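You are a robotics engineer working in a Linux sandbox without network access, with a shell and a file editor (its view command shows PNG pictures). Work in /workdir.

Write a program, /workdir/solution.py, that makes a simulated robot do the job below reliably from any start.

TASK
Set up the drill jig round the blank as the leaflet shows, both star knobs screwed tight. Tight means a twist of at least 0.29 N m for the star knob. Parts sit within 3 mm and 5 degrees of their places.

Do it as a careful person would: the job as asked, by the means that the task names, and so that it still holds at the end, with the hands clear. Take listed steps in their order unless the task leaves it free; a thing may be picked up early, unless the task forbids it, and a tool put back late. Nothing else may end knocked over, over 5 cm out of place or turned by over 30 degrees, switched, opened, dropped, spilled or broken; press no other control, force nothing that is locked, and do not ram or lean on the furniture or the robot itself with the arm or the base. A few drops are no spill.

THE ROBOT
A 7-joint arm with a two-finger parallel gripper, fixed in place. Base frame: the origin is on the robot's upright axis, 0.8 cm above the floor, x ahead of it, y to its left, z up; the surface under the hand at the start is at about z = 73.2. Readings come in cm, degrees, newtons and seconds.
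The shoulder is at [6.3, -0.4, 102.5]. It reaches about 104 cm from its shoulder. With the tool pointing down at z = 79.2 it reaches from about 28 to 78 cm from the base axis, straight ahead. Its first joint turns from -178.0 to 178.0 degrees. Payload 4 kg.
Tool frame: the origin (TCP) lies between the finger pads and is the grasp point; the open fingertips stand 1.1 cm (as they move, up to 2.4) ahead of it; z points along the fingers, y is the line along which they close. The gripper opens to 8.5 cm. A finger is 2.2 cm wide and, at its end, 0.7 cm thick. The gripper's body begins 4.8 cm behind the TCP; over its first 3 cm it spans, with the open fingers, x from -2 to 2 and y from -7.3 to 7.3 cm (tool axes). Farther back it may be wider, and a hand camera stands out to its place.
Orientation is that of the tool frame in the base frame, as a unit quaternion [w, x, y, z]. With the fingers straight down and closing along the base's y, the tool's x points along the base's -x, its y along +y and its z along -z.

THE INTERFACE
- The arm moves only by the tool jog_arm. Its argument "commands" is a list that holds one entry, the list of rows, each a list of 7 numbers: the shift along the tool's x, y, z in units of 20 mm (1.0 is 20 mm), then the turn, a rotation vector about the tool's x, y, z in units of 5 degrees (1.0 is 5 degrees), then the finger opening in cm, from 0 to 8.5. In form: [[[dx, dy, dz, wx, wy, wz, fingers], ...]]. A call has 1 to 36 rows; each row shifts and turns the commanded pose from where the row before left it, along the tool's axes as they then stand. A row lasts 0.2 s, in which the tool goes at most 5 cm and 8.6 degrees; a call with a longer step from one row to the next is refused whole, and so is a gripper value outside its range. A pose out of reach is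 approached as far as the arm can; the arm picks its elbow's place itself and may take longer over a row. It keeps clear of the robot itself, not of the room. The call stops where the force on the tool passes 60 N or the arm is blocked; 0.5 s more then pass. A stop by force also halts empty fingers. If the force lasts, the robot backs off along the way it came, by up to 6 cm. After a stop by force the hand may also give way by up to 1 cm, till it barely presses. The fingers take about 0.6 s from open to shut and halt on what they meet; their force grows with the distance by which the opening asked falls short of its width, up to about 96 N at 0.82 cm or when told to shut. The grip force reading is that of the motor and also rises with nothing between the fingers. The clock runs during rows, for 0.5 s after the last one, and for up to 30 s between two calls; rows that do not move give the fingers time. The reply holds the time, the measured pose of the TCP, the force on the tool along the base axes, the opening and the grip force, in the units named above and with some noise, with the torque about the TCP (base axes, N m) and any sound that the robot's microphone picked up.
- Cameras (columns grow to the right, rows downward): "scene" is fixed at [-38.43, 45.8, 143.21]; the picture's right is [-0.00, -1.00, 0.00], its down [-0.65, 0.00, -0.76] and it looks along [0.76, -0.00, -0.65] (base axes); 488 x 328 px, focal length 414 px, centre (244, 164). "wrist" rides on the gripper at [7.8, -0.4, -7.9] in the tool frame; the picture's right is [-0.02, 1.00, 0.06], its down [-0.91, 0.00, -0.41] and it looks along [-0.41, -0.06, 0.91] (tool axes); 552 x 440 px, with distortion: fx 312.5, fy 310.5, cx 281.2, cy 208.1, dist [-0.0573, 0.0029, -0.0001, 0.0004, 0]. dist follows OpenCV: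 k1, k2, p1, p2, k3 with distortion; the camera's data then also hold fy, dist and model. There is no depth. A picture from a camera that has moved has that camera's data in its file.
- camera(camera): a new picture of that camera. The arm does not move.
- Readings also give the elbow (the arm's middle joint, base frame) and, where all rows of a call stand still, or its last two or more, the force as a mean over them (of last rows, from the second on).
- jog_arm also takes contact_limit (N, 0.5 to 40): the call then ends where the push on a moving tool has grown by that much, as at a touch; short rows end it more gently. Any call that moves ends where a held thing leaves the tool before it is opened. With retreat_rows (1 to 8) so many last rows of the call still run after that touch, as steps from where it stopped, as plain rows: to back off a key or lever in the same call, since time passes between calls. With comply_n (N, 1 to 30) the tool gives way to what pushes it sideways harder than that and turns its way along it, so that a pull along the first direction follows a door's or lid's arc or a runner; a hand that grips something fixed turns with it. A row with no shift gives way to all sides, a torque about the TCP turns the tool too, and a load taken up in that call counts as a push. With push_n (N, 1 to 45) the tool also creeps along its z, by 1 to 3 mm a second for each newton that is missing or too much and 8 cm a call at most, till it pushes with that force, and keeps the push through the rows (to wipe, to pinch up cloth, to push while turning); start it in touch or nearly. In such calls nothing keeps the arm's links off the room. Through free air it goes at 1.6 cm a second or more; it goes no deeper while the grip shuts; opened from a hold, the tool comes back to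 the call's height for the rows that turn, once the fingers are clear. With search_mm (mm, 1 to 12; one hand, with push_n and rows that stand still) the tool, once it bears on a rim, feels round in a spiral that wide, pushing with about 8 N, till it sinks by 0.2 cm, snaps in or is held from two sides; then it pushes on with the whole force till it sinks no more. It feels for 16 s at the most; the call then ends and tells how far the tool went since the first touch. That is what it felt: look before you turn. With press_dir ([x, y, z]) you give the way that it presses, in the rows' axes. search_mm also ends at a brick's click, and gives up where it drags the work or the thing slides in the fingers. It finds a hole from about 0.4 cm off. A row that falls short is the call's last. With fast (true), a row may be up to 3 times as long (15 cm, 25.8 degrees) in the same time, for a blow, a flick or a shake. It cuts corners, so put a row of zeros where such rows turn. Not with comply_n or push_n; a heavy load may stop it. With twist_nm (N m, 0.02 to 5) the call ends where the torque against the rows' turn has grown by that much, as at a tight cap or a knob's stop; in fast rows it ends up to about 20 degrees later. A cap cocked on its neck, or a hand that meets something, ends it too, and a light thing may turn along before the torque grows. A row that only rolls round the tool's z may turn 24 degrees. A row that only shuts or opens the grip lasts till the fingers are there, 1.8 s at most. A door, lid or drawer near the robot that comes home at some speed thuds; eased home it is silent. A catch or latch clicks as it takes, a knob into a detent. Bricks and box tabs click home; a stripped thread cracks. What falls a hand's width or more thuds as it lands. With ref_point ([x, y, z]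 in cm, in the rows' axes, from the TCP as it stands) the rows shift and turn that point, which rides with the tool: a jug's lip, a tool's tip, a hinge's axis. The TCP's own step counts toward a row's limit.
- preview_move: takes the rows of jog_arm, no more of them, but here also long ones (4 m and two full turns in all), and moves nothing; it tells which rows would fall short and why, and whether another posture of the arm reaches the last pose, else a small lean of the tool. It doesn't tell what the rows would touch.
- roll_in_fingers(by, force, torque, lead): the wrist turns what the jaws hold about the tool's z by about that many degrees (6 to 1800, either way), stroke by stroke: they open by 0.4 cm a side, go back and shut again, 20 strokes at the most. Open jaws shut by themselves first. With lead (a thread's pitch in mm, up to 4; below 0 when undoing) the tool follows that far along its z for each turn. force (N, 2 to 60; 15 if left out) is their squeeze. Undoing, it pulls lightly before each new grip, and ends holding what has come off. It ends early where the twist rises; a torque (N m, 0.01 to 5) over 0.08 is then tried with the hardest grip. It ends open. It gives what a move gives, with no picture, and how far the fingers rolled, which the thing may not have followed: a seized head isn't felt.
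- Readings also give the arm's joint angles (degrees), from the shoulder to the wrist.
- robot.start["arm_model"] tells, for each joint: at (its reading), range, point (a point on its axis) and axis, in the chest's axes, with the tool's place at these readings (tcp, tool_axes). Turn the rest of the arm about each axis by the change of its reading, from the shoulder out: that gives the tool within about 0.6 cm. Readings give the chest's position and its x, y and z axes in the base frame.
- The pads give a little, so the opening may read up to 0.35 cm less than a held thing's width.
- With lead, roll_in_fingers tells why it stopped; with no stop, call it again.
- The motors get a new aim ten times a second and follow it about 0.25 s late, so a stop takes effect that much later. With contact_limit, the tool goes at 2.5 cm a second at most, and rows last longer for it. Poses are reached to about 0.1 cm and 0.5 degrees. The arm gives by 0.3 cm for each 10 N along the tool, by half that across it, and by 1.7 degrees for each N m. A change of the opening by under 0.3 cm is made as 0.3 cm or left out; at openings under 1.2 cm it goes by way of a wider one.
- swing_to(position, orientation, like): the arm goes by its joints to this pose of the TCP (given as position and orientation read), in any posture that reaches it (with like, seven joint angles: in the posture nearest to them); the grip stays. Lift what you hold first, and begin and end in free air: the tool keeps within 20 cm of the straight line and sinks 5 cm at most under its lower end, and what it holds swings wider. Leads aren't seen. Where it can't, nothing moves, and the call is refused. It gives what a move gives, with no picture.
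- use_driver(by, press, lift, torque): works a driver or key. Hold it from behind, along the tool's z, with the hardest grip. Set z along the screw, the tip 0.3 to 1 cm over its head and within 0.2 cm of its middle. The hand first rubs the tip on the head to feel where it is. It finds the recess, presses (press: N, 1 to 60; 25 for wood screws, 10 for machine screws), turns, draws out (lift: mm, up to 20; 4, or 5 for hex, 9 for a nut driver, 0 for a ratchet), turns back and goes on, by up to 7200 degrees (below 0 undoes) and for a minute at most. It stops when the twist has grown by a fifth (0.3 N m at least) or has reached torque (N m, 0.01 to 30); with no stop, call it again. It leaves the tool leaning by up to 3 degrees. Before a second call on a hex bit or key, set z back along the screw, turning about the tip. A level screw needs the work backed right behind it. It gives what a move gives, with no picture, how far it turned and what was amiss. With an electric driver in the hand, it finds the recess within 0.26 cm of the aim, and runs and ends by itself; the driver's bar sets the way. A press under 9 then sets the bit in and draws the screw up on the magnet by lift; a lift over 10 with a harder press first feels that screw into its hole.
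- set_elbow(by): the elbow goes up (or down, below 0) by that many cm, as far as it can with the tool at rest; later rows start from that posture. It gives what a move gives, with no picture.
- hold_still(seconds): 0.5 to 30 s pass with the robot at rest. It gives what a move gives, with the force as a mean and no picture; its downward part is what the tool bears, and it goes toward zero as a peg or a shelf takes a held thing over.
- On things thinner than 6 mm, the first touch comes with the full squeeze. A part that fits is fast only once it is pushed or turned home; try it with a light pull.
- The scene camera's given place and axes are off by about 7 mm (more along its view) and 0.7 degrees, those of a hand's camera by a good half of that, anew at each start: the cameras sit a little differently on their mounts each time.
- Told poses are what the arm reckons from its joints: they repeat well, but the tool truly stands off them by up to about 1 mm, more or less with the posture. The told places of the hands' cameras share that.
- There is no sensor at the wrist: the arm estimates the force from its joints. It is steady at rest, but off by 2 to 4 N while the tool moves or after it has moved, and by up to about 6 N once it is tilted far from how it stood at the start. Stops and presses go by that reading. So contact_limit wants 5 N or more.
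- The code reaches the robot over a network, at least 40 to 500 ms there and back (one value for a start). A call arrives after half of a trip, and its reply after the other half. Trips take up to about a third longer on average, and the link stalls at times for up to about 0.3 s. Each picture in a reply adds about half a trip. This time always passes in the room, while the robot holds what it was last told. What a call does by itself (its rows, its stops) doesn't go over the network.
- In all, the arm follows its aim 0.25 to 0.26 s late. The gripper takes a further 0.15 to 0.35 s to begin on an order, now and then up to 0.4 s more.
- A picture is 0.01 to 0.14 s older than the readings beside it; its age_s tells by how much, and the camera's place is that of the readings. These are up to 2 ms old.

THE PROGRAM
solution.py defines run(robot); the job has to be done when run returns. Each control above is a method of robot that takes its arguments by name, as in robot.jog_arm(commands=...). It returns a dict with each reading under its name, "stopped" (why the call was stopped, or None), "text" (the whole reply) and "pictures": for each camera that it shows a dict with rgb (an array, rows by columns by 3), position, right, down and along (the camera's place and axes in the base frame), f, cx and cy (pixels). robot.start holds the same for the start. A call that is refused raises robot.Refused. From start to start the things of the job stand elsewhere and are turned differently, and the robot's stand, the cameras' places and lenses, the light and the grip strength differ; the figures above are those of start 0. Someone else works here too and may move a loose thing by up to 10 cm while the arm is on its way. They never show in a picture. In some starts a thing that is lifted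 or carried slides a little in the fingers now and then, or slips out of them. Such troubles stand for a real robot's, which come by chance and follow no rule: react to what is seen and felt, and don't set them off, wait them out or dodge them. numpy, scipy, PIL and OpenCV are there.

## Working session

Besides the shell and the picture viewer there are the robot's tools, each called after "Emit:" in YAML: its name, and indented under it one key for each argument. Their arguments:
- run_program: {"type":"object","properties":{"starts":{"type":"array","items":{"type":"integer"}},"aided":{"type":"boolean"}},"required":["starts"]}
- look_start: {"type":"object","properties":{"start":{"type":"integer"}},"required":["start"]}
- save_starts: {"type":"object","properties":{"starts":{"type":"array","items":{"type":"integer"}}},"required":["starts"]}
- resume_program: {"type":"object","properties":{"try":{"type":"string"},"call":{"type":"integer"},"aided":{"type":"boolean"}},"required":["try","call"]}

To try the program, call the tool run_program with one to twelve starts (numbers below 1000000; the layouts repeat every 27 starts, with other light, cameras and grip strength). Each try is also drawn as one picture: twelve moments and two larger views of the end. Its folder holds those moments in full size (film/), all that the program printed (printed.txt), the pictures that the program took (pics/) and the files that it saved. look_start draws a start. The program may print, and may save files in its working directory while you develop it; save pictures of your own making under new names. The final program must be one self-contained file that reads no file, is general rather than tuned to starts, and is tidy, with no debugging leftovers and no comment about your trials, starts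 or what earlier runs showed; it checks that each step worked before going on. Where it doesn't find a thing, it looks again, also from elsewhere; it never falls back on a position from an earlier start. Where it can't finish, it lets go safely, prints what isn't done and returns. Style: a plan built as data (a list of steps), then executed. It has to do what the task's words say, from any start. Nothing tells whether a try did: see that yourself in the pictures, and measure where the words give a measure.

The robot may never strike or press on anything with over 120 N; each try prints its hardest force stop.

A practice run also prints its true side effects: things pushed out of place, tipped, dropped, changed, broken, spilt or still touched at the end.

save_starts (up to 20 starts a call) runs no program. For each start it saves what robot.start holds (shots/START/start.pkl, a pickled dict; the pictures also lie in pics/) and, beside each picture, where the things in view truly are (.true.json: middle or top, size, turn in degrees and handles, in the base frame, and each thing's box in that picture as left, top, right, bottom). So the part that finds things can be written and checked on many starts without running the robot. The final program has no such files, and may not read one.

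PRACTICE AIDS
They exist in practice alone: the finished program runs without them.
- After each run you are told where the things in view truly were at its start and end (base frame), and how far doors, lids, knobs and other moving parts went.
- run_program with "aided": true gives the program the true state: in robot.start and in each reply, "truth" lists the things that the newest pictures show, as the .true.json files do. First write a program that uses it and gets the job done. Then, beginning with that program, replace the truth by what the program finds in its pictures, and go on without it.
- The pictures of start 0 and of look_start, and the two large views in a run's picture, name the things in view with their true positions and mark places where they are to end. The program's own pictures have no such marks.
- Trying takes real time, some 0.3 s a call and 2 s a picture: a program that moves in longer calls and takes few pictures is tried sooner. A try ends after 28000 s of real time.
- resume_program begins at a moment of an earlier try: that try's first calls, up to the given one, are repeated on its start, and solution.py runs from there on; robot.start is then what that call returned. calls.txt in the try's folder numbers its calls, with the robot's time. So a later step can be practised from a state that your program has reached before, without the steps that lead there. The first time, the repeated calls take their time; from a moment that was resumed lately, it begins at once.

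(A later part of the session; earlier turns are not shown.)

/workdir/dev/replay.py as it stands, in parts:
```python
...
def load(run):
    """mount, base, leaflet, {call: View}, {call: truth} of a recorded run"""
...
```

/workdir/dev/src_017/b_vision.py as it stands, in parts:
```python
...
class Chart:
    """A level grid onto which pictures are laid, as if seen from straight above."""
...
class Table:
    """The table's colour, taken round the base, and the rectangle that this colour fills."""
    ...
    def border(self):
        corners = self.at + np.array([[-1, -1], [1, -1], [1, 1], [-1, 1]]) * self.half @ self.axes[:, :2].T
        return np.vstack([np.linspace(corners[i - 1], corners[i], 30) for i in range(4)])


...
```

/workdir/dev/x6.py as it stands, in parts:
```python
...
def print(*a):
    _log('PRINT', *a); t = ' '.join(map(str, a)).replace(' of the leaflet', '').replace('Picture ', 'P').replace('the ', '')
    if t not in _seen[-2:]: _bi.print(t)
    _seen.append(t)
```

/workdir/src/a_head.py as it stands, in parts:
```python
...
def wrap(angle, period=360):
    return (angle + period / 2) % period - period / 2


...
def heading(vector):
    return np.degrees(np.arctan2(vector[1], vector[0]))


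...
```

```bash
cd /workdir && cat src/c_arm.py src/d_bench.py
```

```text
# ---------------------------------------------------------------- the arm

WRIST = ((3.9, -7.5), (4.8, -13))   # its radius behind a z of the tool
BUMPS = (((8.3, 0, -9), 3), ((6, 3, -13.5), 2.4), ((6, -3, -13.5), 2.4), ((-3.6, 0, -9.3), 2.8))  # balls round the cameras and a plug


def hand_axes(azimuth, tilt=0., lean=0.):
    """Fingers down, the camera toward the azimuth; tilt swings the fingers that way, lean across it."""
    return Rotation.from_euler("ZYX", [azimuth, -tilt, lean + 180], degrees=True).as_matrix()


def hand_angles(axes):
    azimuth, pitch, roll = Rotation.from_matrix(axes).as_euler("ZYX", degrees=True)
    return np.array([azimuth, -pitch, wrap(roll - 180)])


def hand_boxes(opening):
    """The gripper as boxes in the tool's frame: half their size in x and y, and their front in z."""
    pad, tip = opening / 2, tip_reach(opening)
    return ((1.1, pad + .75, tip), (1.1, pad + 1.4, tip - .8), (1.1, pad + 2.2, tip - 2.2),
            (2, pad + 3.2, tip - 3.6), (2, pad / 2 + 5.2, -3.6), (2, pad / 4.5 + 6.4, -5))


@cache
def hand_skin(opening):
    """Points on the hand, in the tool's frame."""
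    points = [[i * x, j * y, z] for x, y, z in hand_boxes(opening) for i in (-1, 0, 1) for j in (-1, 1)]
    points += product((-2, 2), np.arange(-4.5, 5, 1.8), (-4.8, -7))
    rings = [ring((z - back) * UP, radius) for radius, z in WRIST for back in (0, 2.5, 5)]
    rings += [ring(centre + size * np.sin(a) * UP, size * np.cos(a)) for centre, size in BUMPS for a in (.2, .8, 1.3)]
    return np.vstack([points, np.vstack(rings)[::7, :3]])


def hand_gaps(pose, points, opening, width=None):
    """How far points are from the hand, with its fingers anywhere between an opening and a width."""
    p = pose.local(points)
    x, y, z = np.abs(p[:, 0]), np.abs(p[:, 1]), p[:, 2]
    between = np.minimum((width or opening) / 2 - y, z + 5)
    gaps = [np.max([x - half, y - far, z - front, -8.8 - z, between], 0) for half, far, front in hand_boxes(opening)]
    gaps += [np.maximum(np.hypot(x, y) - radius, z - front) for radius, front in WRIST]
    return np.min(gaps + [norm(p - centre) - size for centre, size in BUMPS], 0)


class Arm:
    """Moves the tool and keeps what it holds, in the tool's frame."""

    def __init__(self, robot):
        self.robot, self.held, self.fingers = robot, None, WIDE
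        self.note(robot.start)
        self.mount = Mount(robot.start, robot.start["pictures"]["wrist"])
        model = robot.start["arm_model"]
        joints = np.array(model["point"])
        self.shoulder = np.array([*joints[0, :2], joints[1, 2]]) + robot.start["chest position"]
        self.upper, self.fore, self.hand = norm(np.diff([*joints[1::2], model["tcp"]], axis=0))

    def note(self, reading):
        self.pose, self.opening, self.joints = tool_pose(reading), reading["opening"], reading["joint angles"]
        if self.held and (self.opening < self.held.width - .7 or "left the tool" in reading["text"]):
            name, self.held = self.held.kind.name, None
            raise Trouble(f"the {name} left the fingers")
        return reading

    def bearing(self, point):
        return heading(point - self.shoulder)

    def overreach(self, pose):
        return norm(pose.backed(self.hand).at - self.shoulder) - (self.upper + self.fore - .8)

    def twist(self, pose):
        """How far the camera is turned from pointing away from the robot."""
        return wrap(heading(pose.axes[:, 0]) - self.bearing(pose.at))

    def cramp(self, pose):
        """By how many degrees a joint would go too far, or the wrist be too straight, with the elbow up."""
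        wrist = pose.backed(self.hand).at - self.shoulder
        upper, fore, span = self.upper, self.fore, norm(wrist)
        shoulder = arccos(wrist[2] / span) - arccos((upper ** 2 + span ** 2 - fore ** 2) / (2 * upper * span))
        elbow = arccos((span ** 2 - upper ** 2 - fore ** 2) / (2 * upper * fore))
        under, _, forearm = (rot_z(heading(wrist)) @ turn([0, shoulder + elbow, 0])).T @ pose.axes
        return max(6 - shoulder, elbow - 139, arccos(forearm[2]) - 111, arccos(under[2]) - 84, abs(heading(forearm)) - 150)

    def reaches(self, pose, rise=0.):
        near = max(self.overreach(pose), self.overreach(pose.raised(rise))) <= 0
        return near and abs(self.twist(pose)) < 125 and self.cramp(pose) < -5

    def within_reach(self, pose):
        """The pose, tilted less and drawn toward the robot as far as need be."""
        while self.cramp(pose) > 0 and pose.axes[2, 2] > -.99:
            pose = Pose(pose.at, turn(2 * np.cross(UP, pose.axes[:, 2])) @ pose.axes)
        while self.overreach(pose) > 0:
            pose = Pose(pose.at - .2 * rot_z(self.bearing(pose.at))[:, 0], pose.axes)
        return pose

    def plumb(self, point, ahead):
        """The pose with a point so far ahead of the TCP, the hand turned as now and as upright as the reach allows."""
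        level, upright = rot_z(self.bearing(point))[:, 1], hand_axes(heading(self.pose.axes[:, 0]))
        poses = [Pose(point, turn(-tilt * level) @ upright).backed(ahead) for tilt in np.arange(0, 20, .5)]
        return next((pose for pose in poses if self.overreach(pose) < 0), poses[-1])

    def path(self, goals, stride):
        """Poses a row apart that lead through the goals, turning the way that the last joint allows."""
        def numbers(pose):
            azimuth = self.bearing(pose.at) + middle + wrap(self.twist(pose) - middle)
            return np.array([*pose.at, azimuth, *hand_angles(pose.axes)[1:]])

        middle, poses = np.clip(wrap(self.twist(self.pose) - self.joints[6]), -40, 40), [self.pose]
        for goal in goals:
            a, b = numbers(poses[-1]), numbers(goal)
            count = int(max(norm((b - a)[:3]) / stride, np.abs(b - a)[3:].sum() / 8.2)) + 1
            poses += [Pose(x[:3], hand_axes(*x[3:])) for x in np.linspace(a, b, count + 1)[1:]]
        return poses

    def jog(self, rows, **options):
        rows = [[*map(float, row), float(self.fingers)] for row in rows]
        return self.note(self.robot.jog_arm(commands=[rows], **options))

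    def follow(self, goals, stride, **options):
        """Go through poses; tell why the tool was stopped, if it was."""
        poses = self.path(goals, stride)
        rows = [[*a.local(b.at) / 2, *Rotation.from_matrix(a.axes.T @ b.axes).as_rotvec(degrees=True) / 5]
                for a, b in zip(poses, poses[1:])]
        stops = (self.jog(rows[first:first + 36], **options)["stopped"] for first in range(0, len(rows), 36))
        return next(filter(None, stops), None)

    def move(self, *goals, stride=4.):
        """Go through poses in free air. After a push the arm's aim lies deeper than the tool, which takes a second go."""
        for rest in (goals, goals[-1:]):
            stopped = self.follow(rest, stride)
            if stopped:
                raise Trouble(f"the arm {stopped}")
            if not .4 < norm(self.pose.at - goals[-1].at) < 4.5:
                break
        if norm(self.pose.at - goals[-1].at) > .7:
            raise Trouble("the arm fell short of its goal")

    def touches(self, goal, force, stride=.14):
        """Go to a pose; tell whether a push of that force ended the move."""
        stride = max(stride, norm(goal.at - self.pose.at) / 35)
        return bool(self.follow([goal], stride, contact_limit=force))

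    def lower(self, height, force, stride=.14):
        """Go straight down to a height, or till the push has grown to a force."""
        self.touches(self.pose.raised(height - self.pose.at[2]), force, stride)

    def nudge(self, shift):
        return self.jog(np.tile([*shift @ self.pose.axes / 4, 0, 0, 0], (2, 1)))

    def bear_down(self, height, force):
        """Press down to a height or up to a force, steering against the arm's sideways give; then ease off."""
        start = aim = self.pose.at
        for _ in range(28):
            shift = (start - self.pose.at) * [1, 1, 0] - rot_z(self.bearing(start)) @ [.04, 0, .22]
            reading, aim = self.nudge(shift), aim + shift
            if reading["stopped"]:
                return
            if self.pose.at[2] < height or reading["wrist_force"][2] > force:
                break
        self.nudge(self.pose.at - aim)

    def rise(self, distance, stride=1.5):
        self.move(self.within_reach(self.pose.raised(distance)), stride=stride)

    def push(self, force, rows, **options):
        """Press straight down during rows."""
        return self.jog(rows, push_n=force, press_dir=(-UP @ self.pose.axes).tolist(), **options)

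    def right_elbow(self):
        """Bring the elbow back up if it has wandered sideways."""
        if abs(self.joints[2]) > 30:
            with suppress(self.robot.Refused):
                self.note(self.robot.set_elbow(by=30))

    def grip(self, opening):
        self.fingers = min(opening, WIDE)
        self.jog(np.zeros((1, 6)))

    def release(self):
        self.held = None
        self.grip(self.opening + 1.1)

    def look(self):
        return View(self.robot.camera(camera="wrist")["pictures"]["wrist"], self.mount, self.opening)

    def viewpoint(self, target, distance, azimuth, tilt):
        """The pose whose camera has a point in the middle of its picture."""
        axes = hand_axes(azimuth, tilt)
        return Pose(target - axes @ (distance * self.mount.axes[:, 2] + self.mount.at), axes)


# ---------------------------------------------------------------- the bench

class Bench:
    """Knows where things are, and moves the arm among them."""

    def __init__(self, arm):
        self.arm = arm
        self.base = self.leaflet = self.table = None
        self.loose, self.done = [], []
        self.clutter = np.zeros((0, 3))

    @property
    def level(self):
        return self.base.at[2] if self.base else TABLE_GUESS

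    def seat(self, step):
        return replace(self.base, kind=step.kind, at=self.base.world(step.seat))

    def jig(self):
        return [self.base] + [self.seat(step) for step in self.done]

    def obstacles(self, near, distance=22, skip=None):
        """Points on the known things round a place."""
        points = np.vstack([self.leaflet.points] + [body.skin() for body in self.jig() + self.loose if body is not skip])
        return points[norm((points - near)[:, :2]) < distance]

    def relief(self, margin):
        """A function that tells how high things stand within a margin round points."""
        def cells(points):
            return tuple(np.moveaxis((2 * (points - self.base.at)[..., :2] + 140).round().astype(int).clip(0, 280), -1, 0))

        tops, heights = np.vstack([self.obstacles(self.base.at, 65), self.clutter]), np.full((281, 281), self.level)
        np.maximum.at(heights, cells(tops), tops[:, 2])
        heights = ndimage.maximum_filter(heights, int(4 * margin) + 1)
        return lambda points: heights[cells(points)]

    def route(self, poses, load, margin):
        """Bend a straight path sideways and upward into the lowest short one that keeps a load off all things."""
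        relief, places, tolls = self.relief(margin), [], []
        shifts = np.outer(np.arange(-30, 31) / 2, rot_z(heading(poses[-1].at - poses[0].at))[:, 1])
        for pose in poses:
            points = pose.world(load) + shifts[:, None]
            lifts = (relief(points) + margin - points[..., 2]).max(1).clip(0)
            places.append(pose.at + shifts + np.outer(lifts, UP))
            brink = (5 - self.table.margin(points[:, -1])).clip(0) if self.arm.held else 0
            tolls.append(1 + (lifts - lifts.min()) / 2 + brink + 10 * self.arm.overreach(Pose(places[-1], pose.axes)).clip(0))
        totals, choices = 1e6 * norm(shifts), []
        for before, after, toll in zip(places, places[1:], tolls[1:]):
            lengths = norm((after[:, None] - before)[..., :2])
            sums = totals + np.hypot(lengths, margin) * toll[:, None] + 1e6 * (lengths > 2 * margin)
            totals = sums.min(1)
            choices.append(sums.argmin(1))
        lanes = [len(shifts) // 2]
        for choice in reversed(choices):
            lanes.insert(0, choice[lanes[0]])
        count = np.arange(len(poses))
        places = np.array(places)[count, lanes]
        places[:, 2] = np.max(places[:, 2] - 1.5 * margin * (np.abs(count - count[:, None]) - .5).clip(0), 1)
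        return [self.arm.within_reach(Pose(place, pose.axes)) for place, pose in zip(places, poses)]

    def travel(self, goal):
        """Take the empty hand to a pose, well over the top of the jig."""
        arm = self.arm
        arm.right_elbow()
        poses = [pose.raised(max(0, self.level + 15 - pose.at[2])) for pose in arm.path([goal], 3.5)]
        arm.move(*(self.route(poses, hand_skin(WIDE), 2.5) if self.leaflet else poses), goal, stride=4.5)

    def carry(self, goal):
        """Take the held part to a pose slowly and no higher than need be, so that a fall does no harm."""
        arm = self.arm
        poses = [pose.raised(self.level - pose.at[2]) for pose in arm.path([goal], 1.3)]
        load = np.vstack([hand_skin(arm.held.width), arm.held.skin(), arm.held.middle])
        arm.move(*self.route(poses, load, 1.5 if arm.held.kind.block else 1), goal, stride=2)

    def view_from(self, target, distance, azimuth, tilt):
        """Look at a point, with less tilt if the arm would be cramped."""
        poses = [self.arm.viewpoint(target, distance, azimuth, less) for less in range(tilt, -1, -2)]
        self.travel(self.arm.within_reach(next((pose for pose in poses if self.arm.cramp(pose) < -8), poses[-1])))
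        return self.arm.look()

    def sight_base(self):
        """A first view of the base: where the scene camera shows it, or else anywhere round the hand."""
        arm, height = self.arm, TABLE_GUESS + BASE.face
        scene = View(arm.robot.camera(camera="scene")["pictures"]["scene"])
        spotted = spot_base(scene, Chart(arm.shoulder, np.eye(3), 100, 100, .3), height)
        sweep = [arm.shoulder * [1, 1, 0] + rot_z(arm.bearing(arm.pose.at) + angle) @ [56, 0, height]
                 for angle in (0, 25, -25, 50, -50)]
        for place in ([spotted.top] if spotted else []) + sweep:
            view = self.view_from(place, 38, arm.bearing(place), 20)
            base = outline_base(view, place)
            if base:
                return view, base
        raise Trouble("the jig base was not found")

    def find_jig(self):
        """Find the base, calibrate the hand camera on it and find the leaflet."""
        arm, sights = self.arm, [self.sight_base()]
        top, outward = sights[0][1].top, arm.bearing(sights[0][1].at)
        for side, tilt in ((0, 24), (-110, 0), (-50, 0), (50, 0), (110, 0)):
            view = self.view_from(top - rot_z(outward + side)[:, 0], 25, outward + side, tilt)
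            sights.append((view, outline_base(view, top)))
        views, sights = [view for view, _ in sights], [sight for sight in sights if sight[1]]
        base = calibrate(arm.mount, sights)
        if len(sights) < 4 or base.match < .75:
            raise Trouble("the views of the jig base do not agree")
        self.base, self.leaflet = base, find_leaflet(views, base, outward)
        if not self.leaflet:
            raise Trouble("the leaflet was not found")

    def survey(self):
        """Look the whole table over for the jig, the parts that are still needed and other things."""
        if not self.leaflet:
            self.find_jig()
        leaflet, views, self.arm.fingers = self.leaflet, [], WIDE
        for depth, side, tilt in ((-6, 9, 30), (-4, 27, 32), (-24, 24, 10), (-24, 8, 24),
                                  (-24, -8, 8), (-24, -24, 24), (-4, -27, 32), (-6, -9, 30)):
            views.append(self.view_from(leaflet.at + leaflet.axes @ [depth, side, 0], 31, heading(leaflet.axes[:, 0]), tilt))
            views[-1].mask(leaflet.points)
        chart = Chart(leaflet.at - 10 * leaflet.axes[:, 0], leaflet.axes, 30, 46, .12)
        first, self.table = not self.table, self.table or Table(views, chart, self.base)
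        self.follow_jig(views, chart)
        wanted = [step.kind for step in PLAN if step not in self.done]
        found = find_parts(views, chart, self.base, self.table, wanted)
        self.loose = [body for body in self.loose if body.tip] + [body for body in found if first or any(
            old.kind is body.kind and not old.tip and norm(old.at - body.at) < 1 for old in self.loose)]
        self.clutter = find_clutter(views, chart, [self.base] + self.loose, self.table)
        places = [body.middle for body in found + [self.seat(PLAN[len(self.done)])] if body not in self.loose]
        for kind in wanted:
            if sum(body.kind is kind for body in self.loose) < wanted.count(kind):
                self.hunt(kind, views, chart, places)
                self.clutter = find_clutter(views, chart, [self.base] + self.loose, self.table)

    def follow_jig(self, views, chart):
        """Find the base anew if it has been shifted."""
        field = chart.edge_field(views, self.base.top[2])
        tries = [fit(body, views, [.5, .5, 0, 0, 0, 2]) for body in [self.base] + candidates(chart, field, self.base, 3)]
        best = max(tries, key=lambda body: body.match)
        if norm(best.at - self.base.at) > .4 or abs(wrap(best.yaw - self.base.yaw, 180)) > 2:
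            self.base = replace(best, axes=rot_z(self.base.yaw + wrap(best.yaw - self.base.yaw, 180)))

    def hunt(self, kind, views, chart, places):
        """Seek a part that has fallen or been moved, and look closely at the likeliest places."""
        model, known, seen = replace(self.base, kind=kind), self.jig() + self.loose, []
        places = spot_colour(model, views, chart, known, self.table)[:8] + places
        guesses = [find_fallen(model, place, views, self.table, known, 6) for place in places]
        while guesses and len(seen) < 3 and all(body.match < .68 for body in seen):
            guess = max(guesses, key=lambda body: body.match)
            guesses = [body for body in guesses if norm(body.middle - guess.middle) > 1.5 and body.match > guess.match - .15]
            seen.append(self.inspect(guess))
        best = max(seen, key=lambda body: body.match, default=None)
        if best and best.match > .55:
            self.loose.append(best)

    def inspect(self, guess):
        """A part near a guess, in whatever attitude close views from three sides show."""
        arm, place, options = self.arm, guess.middle, []
        points = self.obstacles(place, 35)
        for side, tilt in product(range(-100, 101, 25), range(0, 61, 12)):
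            pose = arm.viewpoint(place, 22 + guess.size / 2, arm.bearing(place) + side, tilt)
            sight = pose.axes @ arm.mount.axes[:, 2]
            screened = norm(self.leaflet.points[:, None] - place + np.outer(range(4, 22, 2), sight)).min() < 1.5
            if arm.reaches(pose) and not screened and hand_gaps(pose, points, WIDE).min(initial=9) > 2:
                options.append((tilt * (1 + abs(side) / 100), sight, pose))
        if len(options) < 3:
            return guess
        chosen = max(combinations(options, 3), key=lambda three: min(
            .6, *(norm(a[1] - b[1]) for a, b in combinations(three, 2))) - sum(option[0] for option in three) / 600)
        views, arm.fingers = [], WIDE
        for _, _, pose in chosen:
            self.travel(pose)
            views.append(arm.look())
        body = find_fallen(replace(self.base, kind=guess.kind), place, views, self.table, self.jig() + self.loose, 16)
        if body.kind in (PIN, SPACER, WASHER) and body.tip > 110:
            body = body.flipped()
        if body.tip < (2 if body.kind.block else 8):
            body = body.posed(body.middle, rot_z(body.yaw))
        gap = body.skin()[:, 2].min() - self.level
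        return replace(body, at=body.at - gap * (gap < .3) * UP)

    def refind(self, part, view):
        """A loose part as a close view shows it, or None if it is no longer there."""
        if part.tip:
            seen = fit(part, [view], [.3, .3], (8, 5, 3, 2))
            return part if seen.match > .35 and norm(seen.at - part.at) < .5 else None
        chart = Chart(part.at, np.eye(3), part.size + 3, part.size + 3, .08)
        near = norm((chart.points - part.at)[..., :2]) < 1.5
        found = [fit(body, [view], [.5, .5, 0, 0, 0, 3 * bool(part.kind.block or part.kind.lobes)], (4, 3, 2, 2))
                 for body in [part] + candidates(chart, chart.edge_field([view, view], part.top[2]), part, 2, near)]
        found = [body if norm(body.at - part.at) < .4 else confirm(body, [view], self.table) for body in found]
        best = max(found, key=lambda body: body.match)
        return best if best.match > .45 else None

    def track_jig(self, view):
        """Bring the base up to date with a close view."""
        others = self.jig()[1:] + ([view.tool.carry(self.arm.held)] if self.arm.held else [])
        base = replace(self.base, match=0.)
        for x, y, yaw in product((0, -.9, .9), (0, -.9, .9), (0, -5, 5)):
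            guess = self.base.moved(np.array([x, y, 0, 0, 0, yaw, 0]), self.base.axes)
            guess = fit(guess, [view], [.5, .5, .05, 0, 0, 2], (10, 6, 3, 2), others)
            if guess.match > base.match + .08:
                base = guess
            if base.match > .8:
                break
        if base.match < .5:
            raise Trouble("the jig is not where it was")
        self.base = replace(base, at=np.array([*base.at[:2], self.level]))
        return base

    def free_spots(self, size):
        """Spots for a part on the table, the roomiest and nearest first."""
        chart = Chart(self.table.at, self.table.axes, *self.table.half, 1)
        spots = chart.points + self.level * UP
        room = np.minimum(ndimage.distance_transform_edt(self.relief(.5)(spots) <= self.level), self.table.margin(spots) - 2)
        far = norm((spots - self.arm.shoulder)[..., :2])
        cost = norm(spots - self.arm.pose.at) - 12 * np.minimum(room - size, 3) + 5 * (far - 63).clip(0)
        good = (room > 1.9) & (far > 36) & (far < 73) & (np.indices(far.shape).sum(0) % 2 == 0)
        return spots[good][np.argsort(cost[good])]
```

```bash
cd /workdir && cat src/e_job.py; cat dev/hooks.py dev/x5.py dev/x6.py dev/t46.py
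```

```text
# ---------------------------------------------------------------- the work

def top_grips(part, level):
    """Poses of the tool, with their cost, that take a part from its upper side."""
    kind = part.kind
    if kind.block:
        ways = product((0, 180), (0, -4, 4), (0, 3), (kind.low,))
    else:
        ways = product(range(0, 360, 6), (0,), (0,), (kind.low, kind.face - .6) if kind is SPACER else (kind.low,))
    for (azimuth, lean, slide, low), tilt in product(ways, range(-16 * bool(part.tip), 53, 4)):
        axes = part.axes @ hand_axes(azimuth, tilt, lean)
        spot = part.world(low * UP - slide * rot_z(azimuth)[:, 0])
        pose = Pose(spot - axes @ [-min(tilt, 15) / 30, 0, tip_reach(part.width)], axes)
        short = max(0, level + .12 - pose.world(hand_skin(part.width))[:, 2].min())
        yield abs(tilt) + 4 * abs(lean) + 3 * slide + 12 * (low - kind.low), pose.raised(short)


def side_grips(part, level):
    """Poses of the tool, with their cost, that take a toppled round part by its head or by its two ends."""
    if part.endwise:
        spot = part.at + part.width / 2 * part.axes[:, 2]
        ways = [hand_axes(heading(part.axes[:, 2]) + side, tilt) for side, tilt in product((-90, 90), range(-48, 61, 4))]
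    else:
        _, _, foot, top = part.kind.head
        spot = part.world(max((foot + top) / 2, top - 1) * UP)
        ways = [part.axes @ hand_axes(heading(part.axes[2]) + azimuth, tilt)
                for azimuth, tilt in product(range(0, 360, 10), range(24, 337, 4))]
    for axes in ways:
        if axes[2, 2] < -.3 and abs(axes[2, 1]) < .55:
            for depth, side in product((.9, .7, .55, .45, .35, .26), (0, .5, -.5, 1, -1)):
                pose = Pose(spot - axes @ [side * (1.1 - depth), 0, tip_reach(part.width) - depth], axes)
                if min(pose.world(hand_skin(gap))[:, 2].min() for gap in (part.width, part.opening)) > level + .12:
                    yield arccos(-axes[2, 2]) / 3 + 30 * abs(axes[2, 1]) - 15 * depth, pose


class Fitter:
    """Carries out the steps of the plan."""

    def __init__(self, robot):
        self.arm = Arm(robot)
        self.bench = Bench(self.arm)
        self.tried = []     # the lines along which the fingers failed to close on the present part

    def best_pose(self, options, part, rise, least, extra=lambda pose: 0):
        """The cheapest of (cost, pose) options round a part, counting the room for the hand; the pose may be None."""
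        arm, rated, best = self.arm, [], (np.inf, None)
        points = self.bench.obstacles(part.at, skip=part)
        points = points[points[:, 2] > part.skin()[:, 2].min() + (-.3 if part.tip else max(part.kind.low, 0) + .3)]
        clutter = self.bench.clutter
        clutter = clutter[(norm(clutter - part.at) < 16) & (clutter[:, 2] > self.bench.level + (1 if part.kind.block else .6))]
        for cost, pose in options:
            gap = hand_gaps(pose, points, part.opening, part.width).min(initial=9) if arm.reaches(pose, rise) else -9
            if gap > least:
                crowding = 25 * max(0, .9 - gap) ** 2 + 300 * max(0, -gap)
                crowding += 1.2 * np.sqrt(np.sum(hand_gaps(pose, clutter, part.opening) < .3))
                rated.append((cost + crowding + abs(arm.twist(pose)) / 30, pose))
        for cost, pose in sorted(rated, key=lambda option: option[0]):
            if cost < best[0]:
                best = min(best, (cost + extra(pose), pose), key=lambda option: option[0])
        return best

    def placing(self, held, target, rise, extra=lambda pose: 0):
        """The best pose of the tool that holds a part at a target, turned round the upright as its shape allows."""
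        options = []
        for spin in range(0, 360, 180 if held.kind.block else 12):
            axes = rot_z(spin) @ target.axes @ held.axes.T
            options.append((0, Pose(target.middle - axes @ held.middle, axes)))
        return self.best_pose(options, target, rise, .1, extra)[1]

    def fits_in(self, held, step):
        """Whether a part held this way can go straight to its seat."""
        most = 9 if step.screw else 34 if held.kind.block else 18
        return 180 - held.tip < most and self.placing(held, self.bench.seat(step), step.entry + 1) is not None

    @staticmethod
    def resting(held):
        """The attitude in which a held part can be put on the table: upright, else lying, else on its head; or None."""
        sideways = turn([0, 90, 0]) @ rot_z(-heading(held.axes[2]))
        for axes in [np.eye(3)] if held.kind.block else [np.eye(3), sideways, np.diag([1., -1, -1])]:
            up = axes[2] @ held.axes.T
            fall = .7 if held.kind is WASHER or axes is sideways else -.05
            if min(held.skin() @ up) < min(hand_skin(held.width) @ up) + fall and up[2] < -.35:
                return axes
        return None

    def pick(self, part, step):
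        """Take a loose part, by the grip that needs the fewest changes on the way to its seat."""
        def detour(pose):
            held = pose.take(part)
            if self.fits_in(held, step):
                return 0
            axes = self.resting(held)
            if axes is None:
                return np.inf
            return 80 - 60 * axes[2, 2] + .7 * max(0, arccos(-axes[2] @ held.axes[2]) - 45)

        arm, bench = self.arm, self.bench
        grips = top_grips if part.tip < 40 or part.kind.block else side_grips
        ends = (False, True) if grips is side_grips and 50 < part.tip < 130 else (False,)
        options = []
        for part.play, part.endwise in product((1.3, .7), ends):
            ways = ((cost + 40 * sum((pose.axes[:, 1] @ line) ** 4 for line in self.tried), pose)
                    for cost, pose in grips(part, bench.level))
            cost, pose = self.best_pose(ways, part, 3, -.8, detour)
            options.append((cost - 30 * part.play + 40 * part.endwise, pose, part.play, part.endwise))
        _, pose, part.play, part.endwise = min(options, key=lambda option: option[0])
        if not pose:
            bench.loose.remove(part)
            raise Trouble(f"the {part.kind.name} cannot be reached")
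        arm.fingers = WIDE if part.kind.block else part.opening + 1
        bench.travel(arm.within_reach(pose.raised(4.5)))
        seen = bench.refind(part, arm.look())
        bench.loose.remove(part)
        if not seen:
            raise Trouble(f"the {part.kind.name} is not where it was")
        change = rot_z(wrap(seen.yaw - part.yaw, 180) if part.kind.block else 0)
        pose = Pose(seen.at + change @ (pose.at - part.at), change @ pose.axes)
        arm.fingers = seen.opening
        self.tried.append(pose.axes[:, 1])
        arm.touches(pose.raised(3), 12, stride=.4)
        if arm.touches(pose, 12, stride=.4) and arm.pose.at[2] > pose.at[2] + .3:
            raise Trouble(f"the fingers met something on their way to the {part.kind.name}")
        self.close_on(seen)
        self.tried.clear()

    def close_on(self, part):
        """Shut the fingers, which centre the part and square it to the pads."""
        arm = self.arm
        arm.grip(0)
        if not -.45 < arm.opening - part.width < .3:
            raise Trouble(f"the fingers missed the {part.kind.name}")
        held = arm.pose.take(part)
        _, breadth, axis = held.axes.T
        across = breadth if part.kind.block else axis if part.endwise else [0, 1, 0] - axis[1] * axis
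        square = np.degrees(np.cross(across * np.sign(across[1]) / norm(across), [0, 1, 0]))
        arm.held = held.posed(held.middle * [1, 0, 1], turn(square) @ held.axes)

    def set_down(self):
        """Put the held part on a free spot: upright if the grip allows, else lying square to the robot."""
        def blocked(points):
            return np.any(relief(points) > np.maximum(points[:, 2] - .3, bench.level))

        def awkwardness(pose):
            if blocked(pose.world(np.vstack([hand_skin(held.opening), held.skin()]))):
                return np.inf
            if target.tip != 90 or not choosy:
                return 0
            regrip = Pose(target.middle, hand_axes(heading(-pose.carry(held).axes[:, 2]), 52)).backed(2.4)
            askew = abs(abs(arm.twist(regrip)) - 70)
            easy = askew < 30 and arm.reaches(regrip, 3) and not blocked(regrip.world(hand_skin(held.opening)))
            return askew if easy else np.inf

        arm, bench, held = self.arm, self.bench, self.arm.held
        axes, relief = self.resting(held), bench.relief(.5)
        for choosy, spot in product((True, False), bench.free_spots(held.size)):
            target = held.posed(spot, np.eye(3) if axes is None else axes)
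            if held.kind.block:
                target = held.posed(spot, rot_z(arm.bearing(spot)))
            target.at[2] += bench.level - target.skin()[:, 2].min()
            pose = self.placing(held, target, 3, awkwardness)
            if pose:
                break
        else:
            raise Trouble(f"there is no free spot for the {held.kind.name}")
        bench.carry(pose.raised(1))
        arm.lower(pose.at[2] - .3, 6, stride=.1)
        arm.release()
        arm.rise(4, stride=1)
        part = bench.inspect(pose.carry(held)) if target.tip else pose.carry(held)
        if part.kind is PIN and part.axes[:, 2] @ pose.carry(held).axes[:, 2] < -.5:
            part = part.flipped()
        if part.match > .45:
            bench.loose.append(part)

    def see_held(self, view):
        """Find how the part sits in the fingers. Only a large part shows how far it has slid down."""
        held = view.tool.carry(self.arm.held)
        block, lobes = held.kind.block, held.kind.lobes
        slack = [.5, .06, .4, .3, 4, .7] if block else [.4, .05, 0, 0, 0, 4 * bool(lobes)]
        tries = [fit(replace(held, at=held.at + view.tool.axes @ [x, 0, z]), [view], slack,
                     (12, 7, 4, 2) if block else (8, 5, 3, 2), frame=view.tool.axes)
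                 for x in (0, -.45, .45) for z in ((0, .4, .8) if block else (0,))]
        best = max(tries, key=lambda body: body.match - norm(body.at - held.at) / 10)
        if best.match > .35:
            self.arm.held = view.tool.take(best)

    def aligned(self, target):
        """The nearest pose of the tool with the held part upright in a target's place."""
        held = self.arm.pose.carry(self.arm.held)
        lean = np.degrees(np.cross(held.axes[:, 2], UP))
        change = turn(lean * (norm(lean) > (0 if held.kind.block else 2)))
        if held.kind.block:
            change = rot_z(wrap(target.yaw - held.yaw, 180)) @ change
        return Pose(target.at + change @ (self.arm.pose.at - held.at), change @ self.arm.pose.axes)

    def insert(self, step):
        """Bring the held part over its seat, feel it in and push it home."""
        arm, bench = self.arm, self.bench
        entry = step.entry * bench.base.scale
        for attempt in range(5):
            pose = self.placing(arm.held, bench.seat(step), entry + 1,
                                lambda pose: step.screw * max(0, 35 - arm.twist(pose)) / 10)
            if not pose:
                raise Trouble(f"the {step.kind.name} cannot be put in as it is held")
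            (arm.move if attempt else bench.carry)(pose.raised(entry + 1))
            view = arm.look()
            self.see_held(view)
            bench.track_jig(view)
            goal = self.aligned(bench.seat(step))
            home, rim = goal.at[2], goal.at[2] + entry
            arm.move(goal.raised(entry + .8), stride=1)
            arm.lower(rim - min(entry, 1.2), 8)
            if arm.pose.at[2] > rim + .25 and not step.kind.block and not attempt:
                arm.held.at += (arm.pose.at[2] - rim) * UP
            elif step.screw:
                if self.start_thread():
                    return
            else:
                if step.press_fit:
                    arm.bear_down(rim - .4, 24)
                if arm.pose.at[2] > rim - .28:
                    arm.push(10, np.zeros((4, 6)), search_mm=3 + attempt)
                if arm.pose.at[2] < rim - (.05 if attempt > 1 else .2):
                    arm.lower(home - 1, 12)
                    if step.press_fit or arm.pose.at[2] > home + .3:
                        arm.bear_down(home, 42 if step.press_fit else 18 + 4 * attempt)
                if arm.pose.at[2] < (rim - .3 if step.press_fit else home + .55):
                    return
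            arm.rise(rim + 1 - arm.pose.at[2], stride=.6)
        raise Trouble(f"the {step.kind.name} does not go in")

    def start_thread(self):
        """Turn the held knob onto its stud; tell whether it then resists a light pull."""
        arm = self.arm
        arm.push(8, np.tile([0, 0, 0, 0, 0, min(2, (arm.joints[6] + 165) / 100)], (20, 1)))
        height = arm.pose.at[2]
        arm.rise(.1)
        arm.touches(arm.pose.raised(1.1), 5, stride=.06)
        return arm.pose.at[2] < height + .15

    def tighten(self, step):
        """Screw the knob down its stud till it is snug, wrench it further and test the twist that it takes."""
        def resists(angle, torque):
            arm.touches(arm.plumb(star, ahead), 12, stride=.5)
            reading = arm.note(arm.robot.roll_in_fingers(by=angle, force=20, torque=torque, lead=PITCH))
            arm.fingers, star[:2] = arm.opening, arm.pose.world(ahead * UP)[:2]
            return "rose to the torque" in reading["text"]

        arm, seat = self.arm, self.bench.seat(step)
        star, ahead = seat.top, tip_reach(seat.width) - 1.15 * seat.scale
        for _ in range(6):
            if resists(1080, SNUG):
                self.wrench()
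                if resists(15, TIGHT):
                    return
        raise Trouble("the star knob does not get tight")

    def wrench(self):
        """Turn a snug knob by 14 degrees while bearing on it, which keeps the jig from turning along."""
        arm = self.arm
        if arm.joints[6] < -120:
            arm.jog(np.tile([0, 0, 0, 0, 0, -4], (3, 1)))
        arm.grip(0)
        arm.push(25, np.zeros((6, 6)))
        arm.push(25, np.tile([0, 0, 0, 0, 0, .4], (7, 1)), twist_nm=1.2)
        arm.release()
        arm.rise(.3)

    def press(self, step):
        """Press a part home with the fingertips flat on its face; tell how high it then stands over its seat."""
        arm, seat = self.arm, self.bench.seat(step)
        opening = {PIN: 1.1, SPACER: 1.4, WASHER: 1.4}.get(step.kind, 0) * seat.scale
        pose = arm.plumb(seat.top, tip_reach(opening))
        for clear in (.75, 1.3, step.entry + .5):
            arm.move(pose.raised(clear), stride=1)
            arm.grip(opening)
            if arm.opening < opening + .3:
                break
            arm.grip(seat.opening)
        arm.lower(pose.at[2] - .8, 8)
        arm.bear_down(pose.at[2] - .35, 44)
        height = arm.pose.at[2] - pose.at[2]
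        if step.kind is PIN:
            self.check_tip(seat)
        arm.grip(seat.opening)
        return height

    def check_tip(self, pin):
        """Feel that a pin's thin end is the upper one."""
        self.arm.grip(0)
        if .87 < self.arm.opening / pin.scale < 1.2:
            self.arm.grip(pin.opening)
            self.bench.loose.append(pin.flipped())
            raise Trouble("the locating pin is upside down")

    def proud(self, step):
        """Rise, and tell how high a part stands over its seat."""
        self.arm.rise(max(step.entry, 2) + 2)
        view = self.arm.look()
        self.bench.track_jig(view)
        seat = self.bench.seat(step)
        tries = [fit(replace(seat, at=seat.at + height * UP, axes=rot_z(seat.yaw + spin)), [view],
                     [.04, .04, .4, 0, 0, 10 if seat.kind.lobes else .3], (6, 4, 2), self.bench.jig())
                 for height in np.arange(0, min(step.entry, 2) + .1, .3)
                 for spin in range(0, 60 if seat.kind.lobes else 1, 15)]
        best = max(tries, key=lambda body: body.match)
        if best.match < .45 or norm((best.at - seat.at)[:2]) > .3:
            raise Trouble(f"the {step.kind.name} is not in its seat")
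        return best.at[2] - seat.at[2]

    def on_seat(self, part, step):
        """Whether a loose part happens to stand in a step's seat, or right over it."""
        seat = self.bench.seat(step)
        askew = max(part.tip, abs(wrap(part.yaw - seat.yaw, 180))) > 3 if part.kind.block else part.tip > 18
        return part.kind is step.kind and not askew and norm((part.middle - seat.at)[:2]) < .35

    def hover(self, step):
        """Bring the open fingers over a seat."""
        seat = self.bench.seat(step)
        _, pose = self.best_pose(top_grips(seat, self.bench.level), seat, 1, -.3)
        if not pose:
            raise Trouble(f"the seat of the {step.kind.name} cannot be reached")
        self.arm.fingers = seat.opening
        self.bench.travel(pose.raised(1))

    def fetch(self, step):
        """Get a part for a step into a grip that suits its seat, or else hover over the one that is there."""
        arm, bench = self.arm, self.bench
        for _ in range(6):
            parts = [body for body in bench.loose if body.kind is step.kind
                     and not any(self.on_seat(body, other) for other in PLAN if other is not step)]
            if not parts:
                raise Trouble(f"no {step.kind.name} is in sight")
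            part = min(parts, key=lambda body: (not self.on_seat(body, step), not body.tip, bench.base.distance(body.at)))
            if self.on_seat(part, step):
                bench.loose.remove(part)
                self.hover(step)
                return
            self.pick(part, step)
            if self.fits_in(arm.held, step):
                return
            self.set_down()
        raise Trouble(f"no grip suits the {step.kind.name}")

    def attempt(self, step):
        """Put a part in, and check its height by sight or, where that leaves a doubt, by touch."""
        self.fetch(step)
        if self.arm.held:
            self.insert(step)
            self.arm.release()
        for again in range(3):
            if step.screw:
                self.tighten(step)
            height = self.press(step) if step.press_fit or (again and not step.screw) else self.proud(step)
            if -.3 < height < .2:
                return
        raise Trouble(f"the {step.kind.name} is {height:+.1f} cm off its height")

    def let_go(self):
        """Put down whatever is held and lift the open hand clear."""
        arm = self.arm
        for _ in range(2):
            with suppress(Trouble, arm.robot.Refused):
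                if arm.held:
                    self.set_down()
        with suppress(Trouble, arm.robot.Refused):
            if arm.fingers == 0:
                arm.release()
            arm.rise(max(0, self.bench.level + 18 - arm.pose.at[2]), stride=2)

    def carry_out(self, step):
        """Do a step; after a trouble, look the table over and try again."""
        for again in range(8):
            try:
                if again or not self.bench.table:
                    self.bench.survey()
                self.attempt(step)
                self.bench.done.append(step)
                return True
            except (Trouble, self.arm.robot.Refused) as trouble:
                print(f"Picture {step.panel} of the leaflet: {trouble}.")
                self.let_go()
        return False


def run(robot):
    fitter = Fitter(robot)
    for step in PLAN:
        if not fitter.carry_out(step):
            print("Stopped. Not fitted:", ", ".join(left.kind.name for left in PLAN[PLAN.index(step):]))
            return
    fitter.let_go()
    print("The jig is set up and both knobs are tight.")


# ---- DEV HOOKS (not part of the final file)
import pickle as _pk, traceback as _tb, builtins as _bi
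np.set_printoptions(precision=2, suppress=True, linewidth=220)
_LOG = {}
def _log(*a):
    if 'txt' not in _LOG: _LOG['txt'] = open(_LOG.get('name', 'log.txt'), 'w')
    _bi.print(*a, file=_LOG['txt'], flush=True)
def print(*a):
    _log('PRINT', *a); _bi.print(*a)
def _s(x):
    if isinstance(x, Body): return '<%s %s y%.1f t%.1f m%.2f>' % (x.kind.name, x.at, x.yaw, np.degrees(np.arccos(np.clip(x.axes[2, 2], -1, 1))), x.match)
    if isinstance(x, Pose): return '<%s %s>' % (x.at, hand_angles(x.axes))
    if isinstance(x, Step): return '#%d:%s' % (PLAN.index(x), x.kind.name)
    if isinstance(x, View): return 'view'
    if isinstance(x, float): return '%.2f' % x
    return str(x)[:80]
class _Rec:
    def __init__(s, robot, save=True):
        s._r, s.start, s.Refused, s._n, s._p = robot, robot.start, robot.Refused, 0, 0
        s._f = open('log.pkl', 'wb') if save else None
        s._dump('start', {}, robot.start)
    def _dump(s, name, k, o):
        if not s._f: return
        o = dict(o); o['pictures'] = {c: {**p, 'rgb': cv2.imencode('.png', np.asarray(p['rgb']))[1]} for c, p in o.get('pictures', {}).items()}
        _pk.dump((name, k, o), s._f); s._f.flush()
    def __getattr__(s, name):
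        def call(**k):
            o = getattr(s._r, name)(**k); s._n += 1; s._dump(name, k, o)
            opt = {a: b for a, b in k.items() if a not in ('commands', 'press_dir')}
            if name == 'camera':
                s._p += 1; _log('    %d pic %d' % (s._n, s._p)); _LOG['truth'] = o.get('truth')
            elif 'position' in o:
                _LOG['truth'] = o.get('truth') or _LOG.get('truth')
                r = k['commands'][0] if 'commands' in k else [[0]]
                _log('    %d t%.0f %s n%d g%.1f %s -> %s F%s M%s op%.2f/%.0f %s' % (s._n, o['t'], name[:4], len(r), r[-1][-1], opt or '', _s(tool_pose(o)), np.round(o['wrist_force']), np.array(o['moment']), o['opening'], o['grasp_force'], (o['stopped'] or '')[-90:]), o.get('fingers rolled', ''), 'SHORT' * ('out of reach' in o['text']), 'J%s' % np.round(o['joint angles']).astype(int))
            else: _log('    %d %s %s' % (s._n, name, o['text'][:300]))
            return o
        return call
def _trace(cls, name, after=None):
    f = getattr(cls, name, None)
    if not f: return
    def g(self, *a, **k):
        if not after: _log(name, *map(_s, a))
        r = f(self, *a, **k)
        if after: _log(' ', name, *map(_s, a), '=>', _s(r), after(self, r))
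        return r
    setattr(cls, name, g)
def _true(b):
    T = _LOG.get('truth')
    if not T or b is None: return ''
    t = min(T, key=lambda t: norm(b.middle - t['centre']) + 5 * (t['name'].split()[-1] != b.kind.name.split()[-1]))
    return 'TRUE %s err %s tilt %s yaw %s' % (t['name'], np.array([*(b.middle - t['centre'])[:2], b.at[2] - t['foot_top_z'][0]]), t.get('tilt'), t.get('yaw'))
for _n in ('attempt', 'pick', 'set_down', 'insert', 'tighten', 'let_go'): _trace(Fitter, _n)
_trace(Fitter, 'see_held', lambda s, r: _s(s.arm.held) + _s(s.arm.pose.carry(s.arm.held)) + _true(s.arm.pose.carry(s.arm.held)))
_trace(Fitter, 'close_on', lambda s, r: _s(s.arm.held))
_trace(Fitter, 'proud', lambda s, r: _true(s.bench.seat([p for p in PLAN if p not in s.bench.done][0])) if len(s.bench.done) < len(PLAN) else '')
_trace(Fitter, 'press', lambda s, r: _true(s.bench.seat([p for p in PLAN if p not in s.bench.done][0])))
_trace(Fitter, 'check_tip', lambda s, r: 'tip %.3f' % (s.arm.opening / s.bench.base.scale))
_trace(Fitter, 'start_thread', lambda s, r: '')
_trace(Bench, 'inspect', lambda s, r: _true(r))
_trace(Bench, 'refind', lambda s, r: _true(r))
_trace(Bench, 'track_jig', lambda s, r: _true(r))
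_trace(Bench, 'survey', lambda s, r: '\n     ' + '\n     '.join(map(_s, s.loose)))
_trace(Bench, 'find_jig', lambda s, r: '%s s%.3f %s' % (_s(s.base), s.base.scale, s.arm.mount.error))
_run = run
def run(robot, save=True):
    try: _run(_Rec(robot, save))
    except Exception: print(_tb.format_exc()[-700:])
_POS = {'0': [39.4, 28.9, 103.8], '1': [31.2, 37.5, 105.8], '2': [-3.3, 44.7, 102.3], '3': [7.6, 36.9, 107.6], '4': [47.5, 9.5, 102.1], '5': [46.0, 2.4, 107.0], '6': [45.2, 8.4, 106.9], '7': [22.9, 39.8, 102.1], '8': [26.0, 37.8, 107.2], '9': [43.8, 32.1, 105.5], '10': [12.0, 48.9, 101.2], '11': [42.6, 7.9, 109.2], '12': [-1.8, 45.9, 101.8], '13': [49.1, -19.6, 102.4], '14': [-7.7, 45.3, 99.7], '15': [-8.9, 45.1, 100.9], '16': [26.7, 37.5, 108.1], '17': [45.5, 29.6, 106.4], '18': [42.3, 8.8, 106.5], '19': [44.8, 10.3, 106.0], '20': [11.0, 40.8, 99.5], '21': [13.8, 46.4, 104.8], '22': [40.4, 22.0, 109.4], '23': [19.3, 37.6, 105.3], '24': [45.8, 5.2, 103.5], '25': [17.5, 42.5, 108.3], '26': [10.9, 36.0, 110.3], '27': [35.8, 28.9, 101.9], '28': [16.4, 43.0, 108.3], '29': [33.7, 30.1, 100.2], '30': [15.2, 43.5, 104.3], '31': [45.8, 4.4, 106.1], '32': [48.3, 7.4, 102.3], '33': [45.7, 4.6, 106.2]}
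def _which(robot):
    k = min(_POS, key=lambda k: norm(np.array(_POS[k]) - robot.start['position']))
    return int(k) if norm(np.array(_POS[k]) - robot.start['position']) < .2 else -1
# injected drops; a failed step is skipped so that the later ones are still tried
_PLAIN, _NDROP = {4, 14}, 3
def _run(robot):
    n = _which(robot); rng = np.random.default_rng(int(abs(sum(robot.start['position'])) * 100) + _SEED); armed = []
    drops = [] if n in _PLAIN else list(rng.choice(16, _NDROP, replace=False))
    jog, insert, plumb = Arm.jog, Fitter.insert, Arm.plumb
    def insert2(s, step):
        armed.clear()
        if PLAN.index(step) in drops: drops.remove(PLAN.index(step)); armed.append(1)
        return insert(s, step)
    def jog2(s, rows, **k):
        if armed and s.held and not k and len(rows) > 7:
            armed.clear(); i = rng.integers(2, len(rows) - 2); _log('INJECT row', i, len(rows))
            r = s.robot.jog_arm(commands=[[[*map(float, row), 0. if j < i else float(s.held.width + .8)] for j, row in enumerate(rows[:i + 4])]])
            name, s.held = s.held.kind.name, None; s.note(r); s.fingers = s.opening
            raise Trouble('INJ ' + name)
        return jog(s, rows, **k)
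    Fitter.insert, Arm.jog = insert2, jog2
    if n < 0: Arm.plumb = lambda s, p, a, spare=0.: plumb(s, p, a, spare / 2)
    fitter = Fitter(robot)
    for step in PLAN:
        if not fitter.carry_out(step):
            print('FAILED', PLAN.index(step)); fitter.bench.done.append(step)
            if step.kind in (SPACER, PLATE, WASHER, BLANK) or not fitter.bench.table: return
    fitter.let_go(); print('END')
_SEED = 1
_seen = []
def print(*a):
    _log('PRINT', *a); t = ' '.join(map(str, a)).replace(' of the leaflet', '').replace('Picture ', 'P').replace('the ', '')
    if t not in _seen[-2:]: _bi.print(t)
    _seen.append(t)
# injected drops; a failed step is skipped so that the later ones are still tried
_PLAIN, _NDROP = {4, 14}, 3
def _run(robot):
    n = _which(robot); rng = np.random.default_rng(int(abs(sum(robot.start['position'])) * 100) + _SEED); armed = []
    far = robot.start['position'][0] < 0; k = rng.choice([0, .5, 1]); drops = [] if far else [rng.choice([2, 3]), rng.choice([12, 13]), rng.choice([14, 15])]
    jog, insert, plumb = Arm.jog, Fitter.insert, Arm.plumb
    def insert2(s, step):
        armed.clear()
        if PLAN.index(step) in drops: drops.remove(PLAN.index(step)); armed.append(1)
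        return insert(s, step)
    def jog2(s, rows, **k):
        if armed and s.held and not k and len(rows) > 7:
            armed.clear(); i = rng.integers(2, len(rows) - 2); _log('INJECT row', i, len(rows))
            r = s.robot.jog_arm(commands=[[[*map(float, row), 0. if j < i else float(s.held.width + .8)] for j, row in enumerate(rows[:i + 4])]])
            name, s.held = s.held.kind.name, None; s.note(r); s.fingers = s.opening
            raise Trouble('INJ ' + name)
        return jog(s, rows, **k)
    Fitter.insert, Arm.jog = insert2, jog2
    if far: print('spare', k); Arm.plumb = lambda s, p, a, spare=0.: plumb(s, p, a, spare * k)
    tight = Fitter.turn_tight
    def tight2(s):
        arm = s.arm; r = tight(s); arm.jog(np.zeros((3, 6))); _log('AGAIN')
        if r and not far:
            arm.rise(.5); arm.grip(0); arm.push(25, np.zeros((6, 6)))
            for _ in range(7): arm.push(25, np.vstack([np.tile([0, 0, 0, 0, 0, .2], (2, 1)), np.zeros((2, 6))]))
            arm.release(); arm.jog(np.zeros((3, 6)))
        return r
    Fitter.turn_tight = tight2
    fitter = Fitter(robot)
    for step in PLAN:
        if not fitter.carry_out(step):
            print('FAILED', PLAN.index(step)); fitter.bench.done.append(step)
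            if step.kind in (SPACER, PLATE, WASHER, BLANK) or not fitter.bench.table: return
    fitter.let_go(); print('END')
_SEED = 1
_seen = []
def print(*a):
    _log('PRINT', *a); t = ' '.join(map(str, a)).replace(' of the leaflet', '').replace('Picture ', 'P').replace('the ', '')
    if t not in _seen[-2:]: _bi.print(t)
    _seen.append(t)
exec(open('/workdir/dev/replay.py').read()); ims=[]
for fn in sorted(glob.glob('/workdir/dev/surv/*.pkl'),key=lambda f:int(f.split('/')[-1][:-4])):
    base,lf,V=pickle.load(open(fn,'rb'))
    for v in V: v.image=cv2.GaussianBlur(np.float32(v.rgb),(0,0),.8)
    chart=Chart(lf.at-10*lf.axes[:,0],lf.axes,30,46,.12); t=Table(V,chart,base); chart=Chart(lf.at-10*lf.axes[:,0],lf.axes,30,46,.36)
    im=mosaic(chart,V,base.at[2]); px=lambda p: (((p-chart.points[0,0])@chart.axes)[:,:2]/chart.cell).round().astype(np.int32)
    cv2.polylines(im,[px(t.border())],True,(0,255,0),1); cv2.putText(im,fn.split('/')[-1][:-4],(120,130),0,.6,(0,255,255),1); ims.append(im)
sheet([ims[i:i+9] for i in range(0,len(ims),9)])
```

```bash
cd /workdir && cat > dev/t47.py <<'E'
exec(open('/workdir/dev/replay.py').read()); out={}
for fn in sorted(glob.glob('/workdir/dev/surv/*.pkl'),key=lambda f:int(f.split('/')[-1][:-4])):
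    base,lf,V=pickle.load(open(fn,'rb'))
    for v in V: v.image=cv2.GaussianBlur(np.float32(v.rgb),(0,0),.8)
    chart=Chart(lf.at-10*lf.axes[:,0],lf.axes,30,46,.12); t=Table(V,chart,base)
    b=(t.border()-lf.at)@lf.axes
    print(fn.split('/')[-1][:-4], t.tint, 'ang %.1f'%wrap(heading(t.axes[:,0])-heading(lf.axes[:,0]),90), np.sort(2*t.half), b.min(0)[:2], b.max(0)[:2])
E
time python3 dev/t47.py; python3 dev/t46.py
```

```text
0 [0.23 0.27] ang -0.2 [52.41 72.37] [-32.77 -36.37] [19.93 36.21]
1 [0.19 0.35] ang -0.7 [51.04 69.25] [-32.74 -33.43] [19.09 36.4 ]
2 [0.28 0.21] ang -0.6 [51.46 71.81] [-32.25 -36.05] [19.98 36.31]
3 [0.08 0.37] ang -0.4 [51.55 68.58] [-32.03 -31.79] [19.95 37.1 ]
4 [0.29 0.18] ang -2.9 [52.08 72.05] [-35.01 -35.98] [20.71 38.65]
5 [0.23 0.19] ang -2.3 [49.07 72.12] [-31.96 -34.42] [19.96 39.61]
6 [0.33 0.3 ] ang 0.0 [50.4  70.92] [-32.44 -35.08] [17.96 35.84]
7 [0.12 0.2 ] ang 0.0 [52.08 72.  ] [-32.2  -35.92] [19.88 36.08]
8 [0.27 0.39] ang -15.1 [43.44 78.75] [-44.93 -38.16] [17.54 49.19]
11 [0.23 0.24] ang -0.3 [52.1  72.19] [-32.53 -36.32] [19.9  36.11]
13 [0.21 0.57] ang -0.3 [43.82 55.62] [-32.58 -19.79] [11.5  36.03]
14 [0.35 0.23] ang -0.3 [48.66 72.02] [-32.29 -36.04] [16.79 36.25]
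16 [0.34 0.09] ang 6.2 [51.81 72.1 ] [-33.25 -40.85] [26.   36.39]
18 [0.35 0.3 ] ang -2.0 [53.08 71.88] [-34.26 -35.43] [21.26 38.23]
19 [0.26 0.11] ang 0.0 [52.8 72. ] [-32.92 -35.56] [19.88 36.44]
20 [0.24 0.16] ang -1.8 [52.11 72.18] [-34.14 -35.35] [20.24 38.45]
21 [0.31 0.26] ang 0.1 [53.22 72.05] [-33.58 -35.99] [19.78 36.16]
22 [0.35 0.13] ang 0.3 [48.92 72.  ] [-32.3  -36.18] [17.   36.09]
23 [0.29 0.49] ang -0.8 [50.5  71.89] [-32.9 -33.7] [18.62 38.9 ]
24 [0.22 0.22] ang -1.4 [52.04 70.83] [-33.61 -38.58] [20.2  33.54]
25 [0.5  0.27] ang -9.6 [42.56 75.68] [-35.75 -38.53] [18.88 43.2 ]
26 [0.13 0.4 ] ang -2.0 [51.31 71.37] [-35.21 -36.72] [18.57 36.4 ]
27 [0.34 0.07] ang 0.1 [51.87 72.18] [-32.74 -36.23] [19.28 36.07]
28 [0.27 0.29] ang 0.0 [52.44 72.  ] [-32.56 -36.04] [19.88 35.96]
29 [0.39 0.19] ang -0.2 [49.64 67.78] [-32.05 -31.9 ] [17.86 36.07]
30 [0.23 0.19] ang 0.2 [53.39 72.06] [-33.51 -35.45] [20.16 36.81]
32 [0.26 0.18] ang -2.3 [51.46 72.21] [-32.32 -34.49] [22.05 39.76]
33 [0.4  0.21] ang -0.3 [52.13 71.93] [-32.56 -36.06] [19.93 36.14]
41 [0.16 0.67] ang 0.2 [33.69 55.35] [-31.85 -19.56] [ 2.07 35.94]
68 [0.32 0.31] ang -0.5 [51.53 71.88] [-32.3  -36.04] [19.81 36.25]
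95 [0.29 0.4 ] ang -0.4 [48.26 71.93] [-32.49 -36.1 ] [16.29 36.19]
122 [0.23 0.24] ang 0.2 [52.14 72.15] [-32.56 -36.31] [19.9  36.07]
real	0m12.874s
user	0m13.368s
sys	0m1.281s
```

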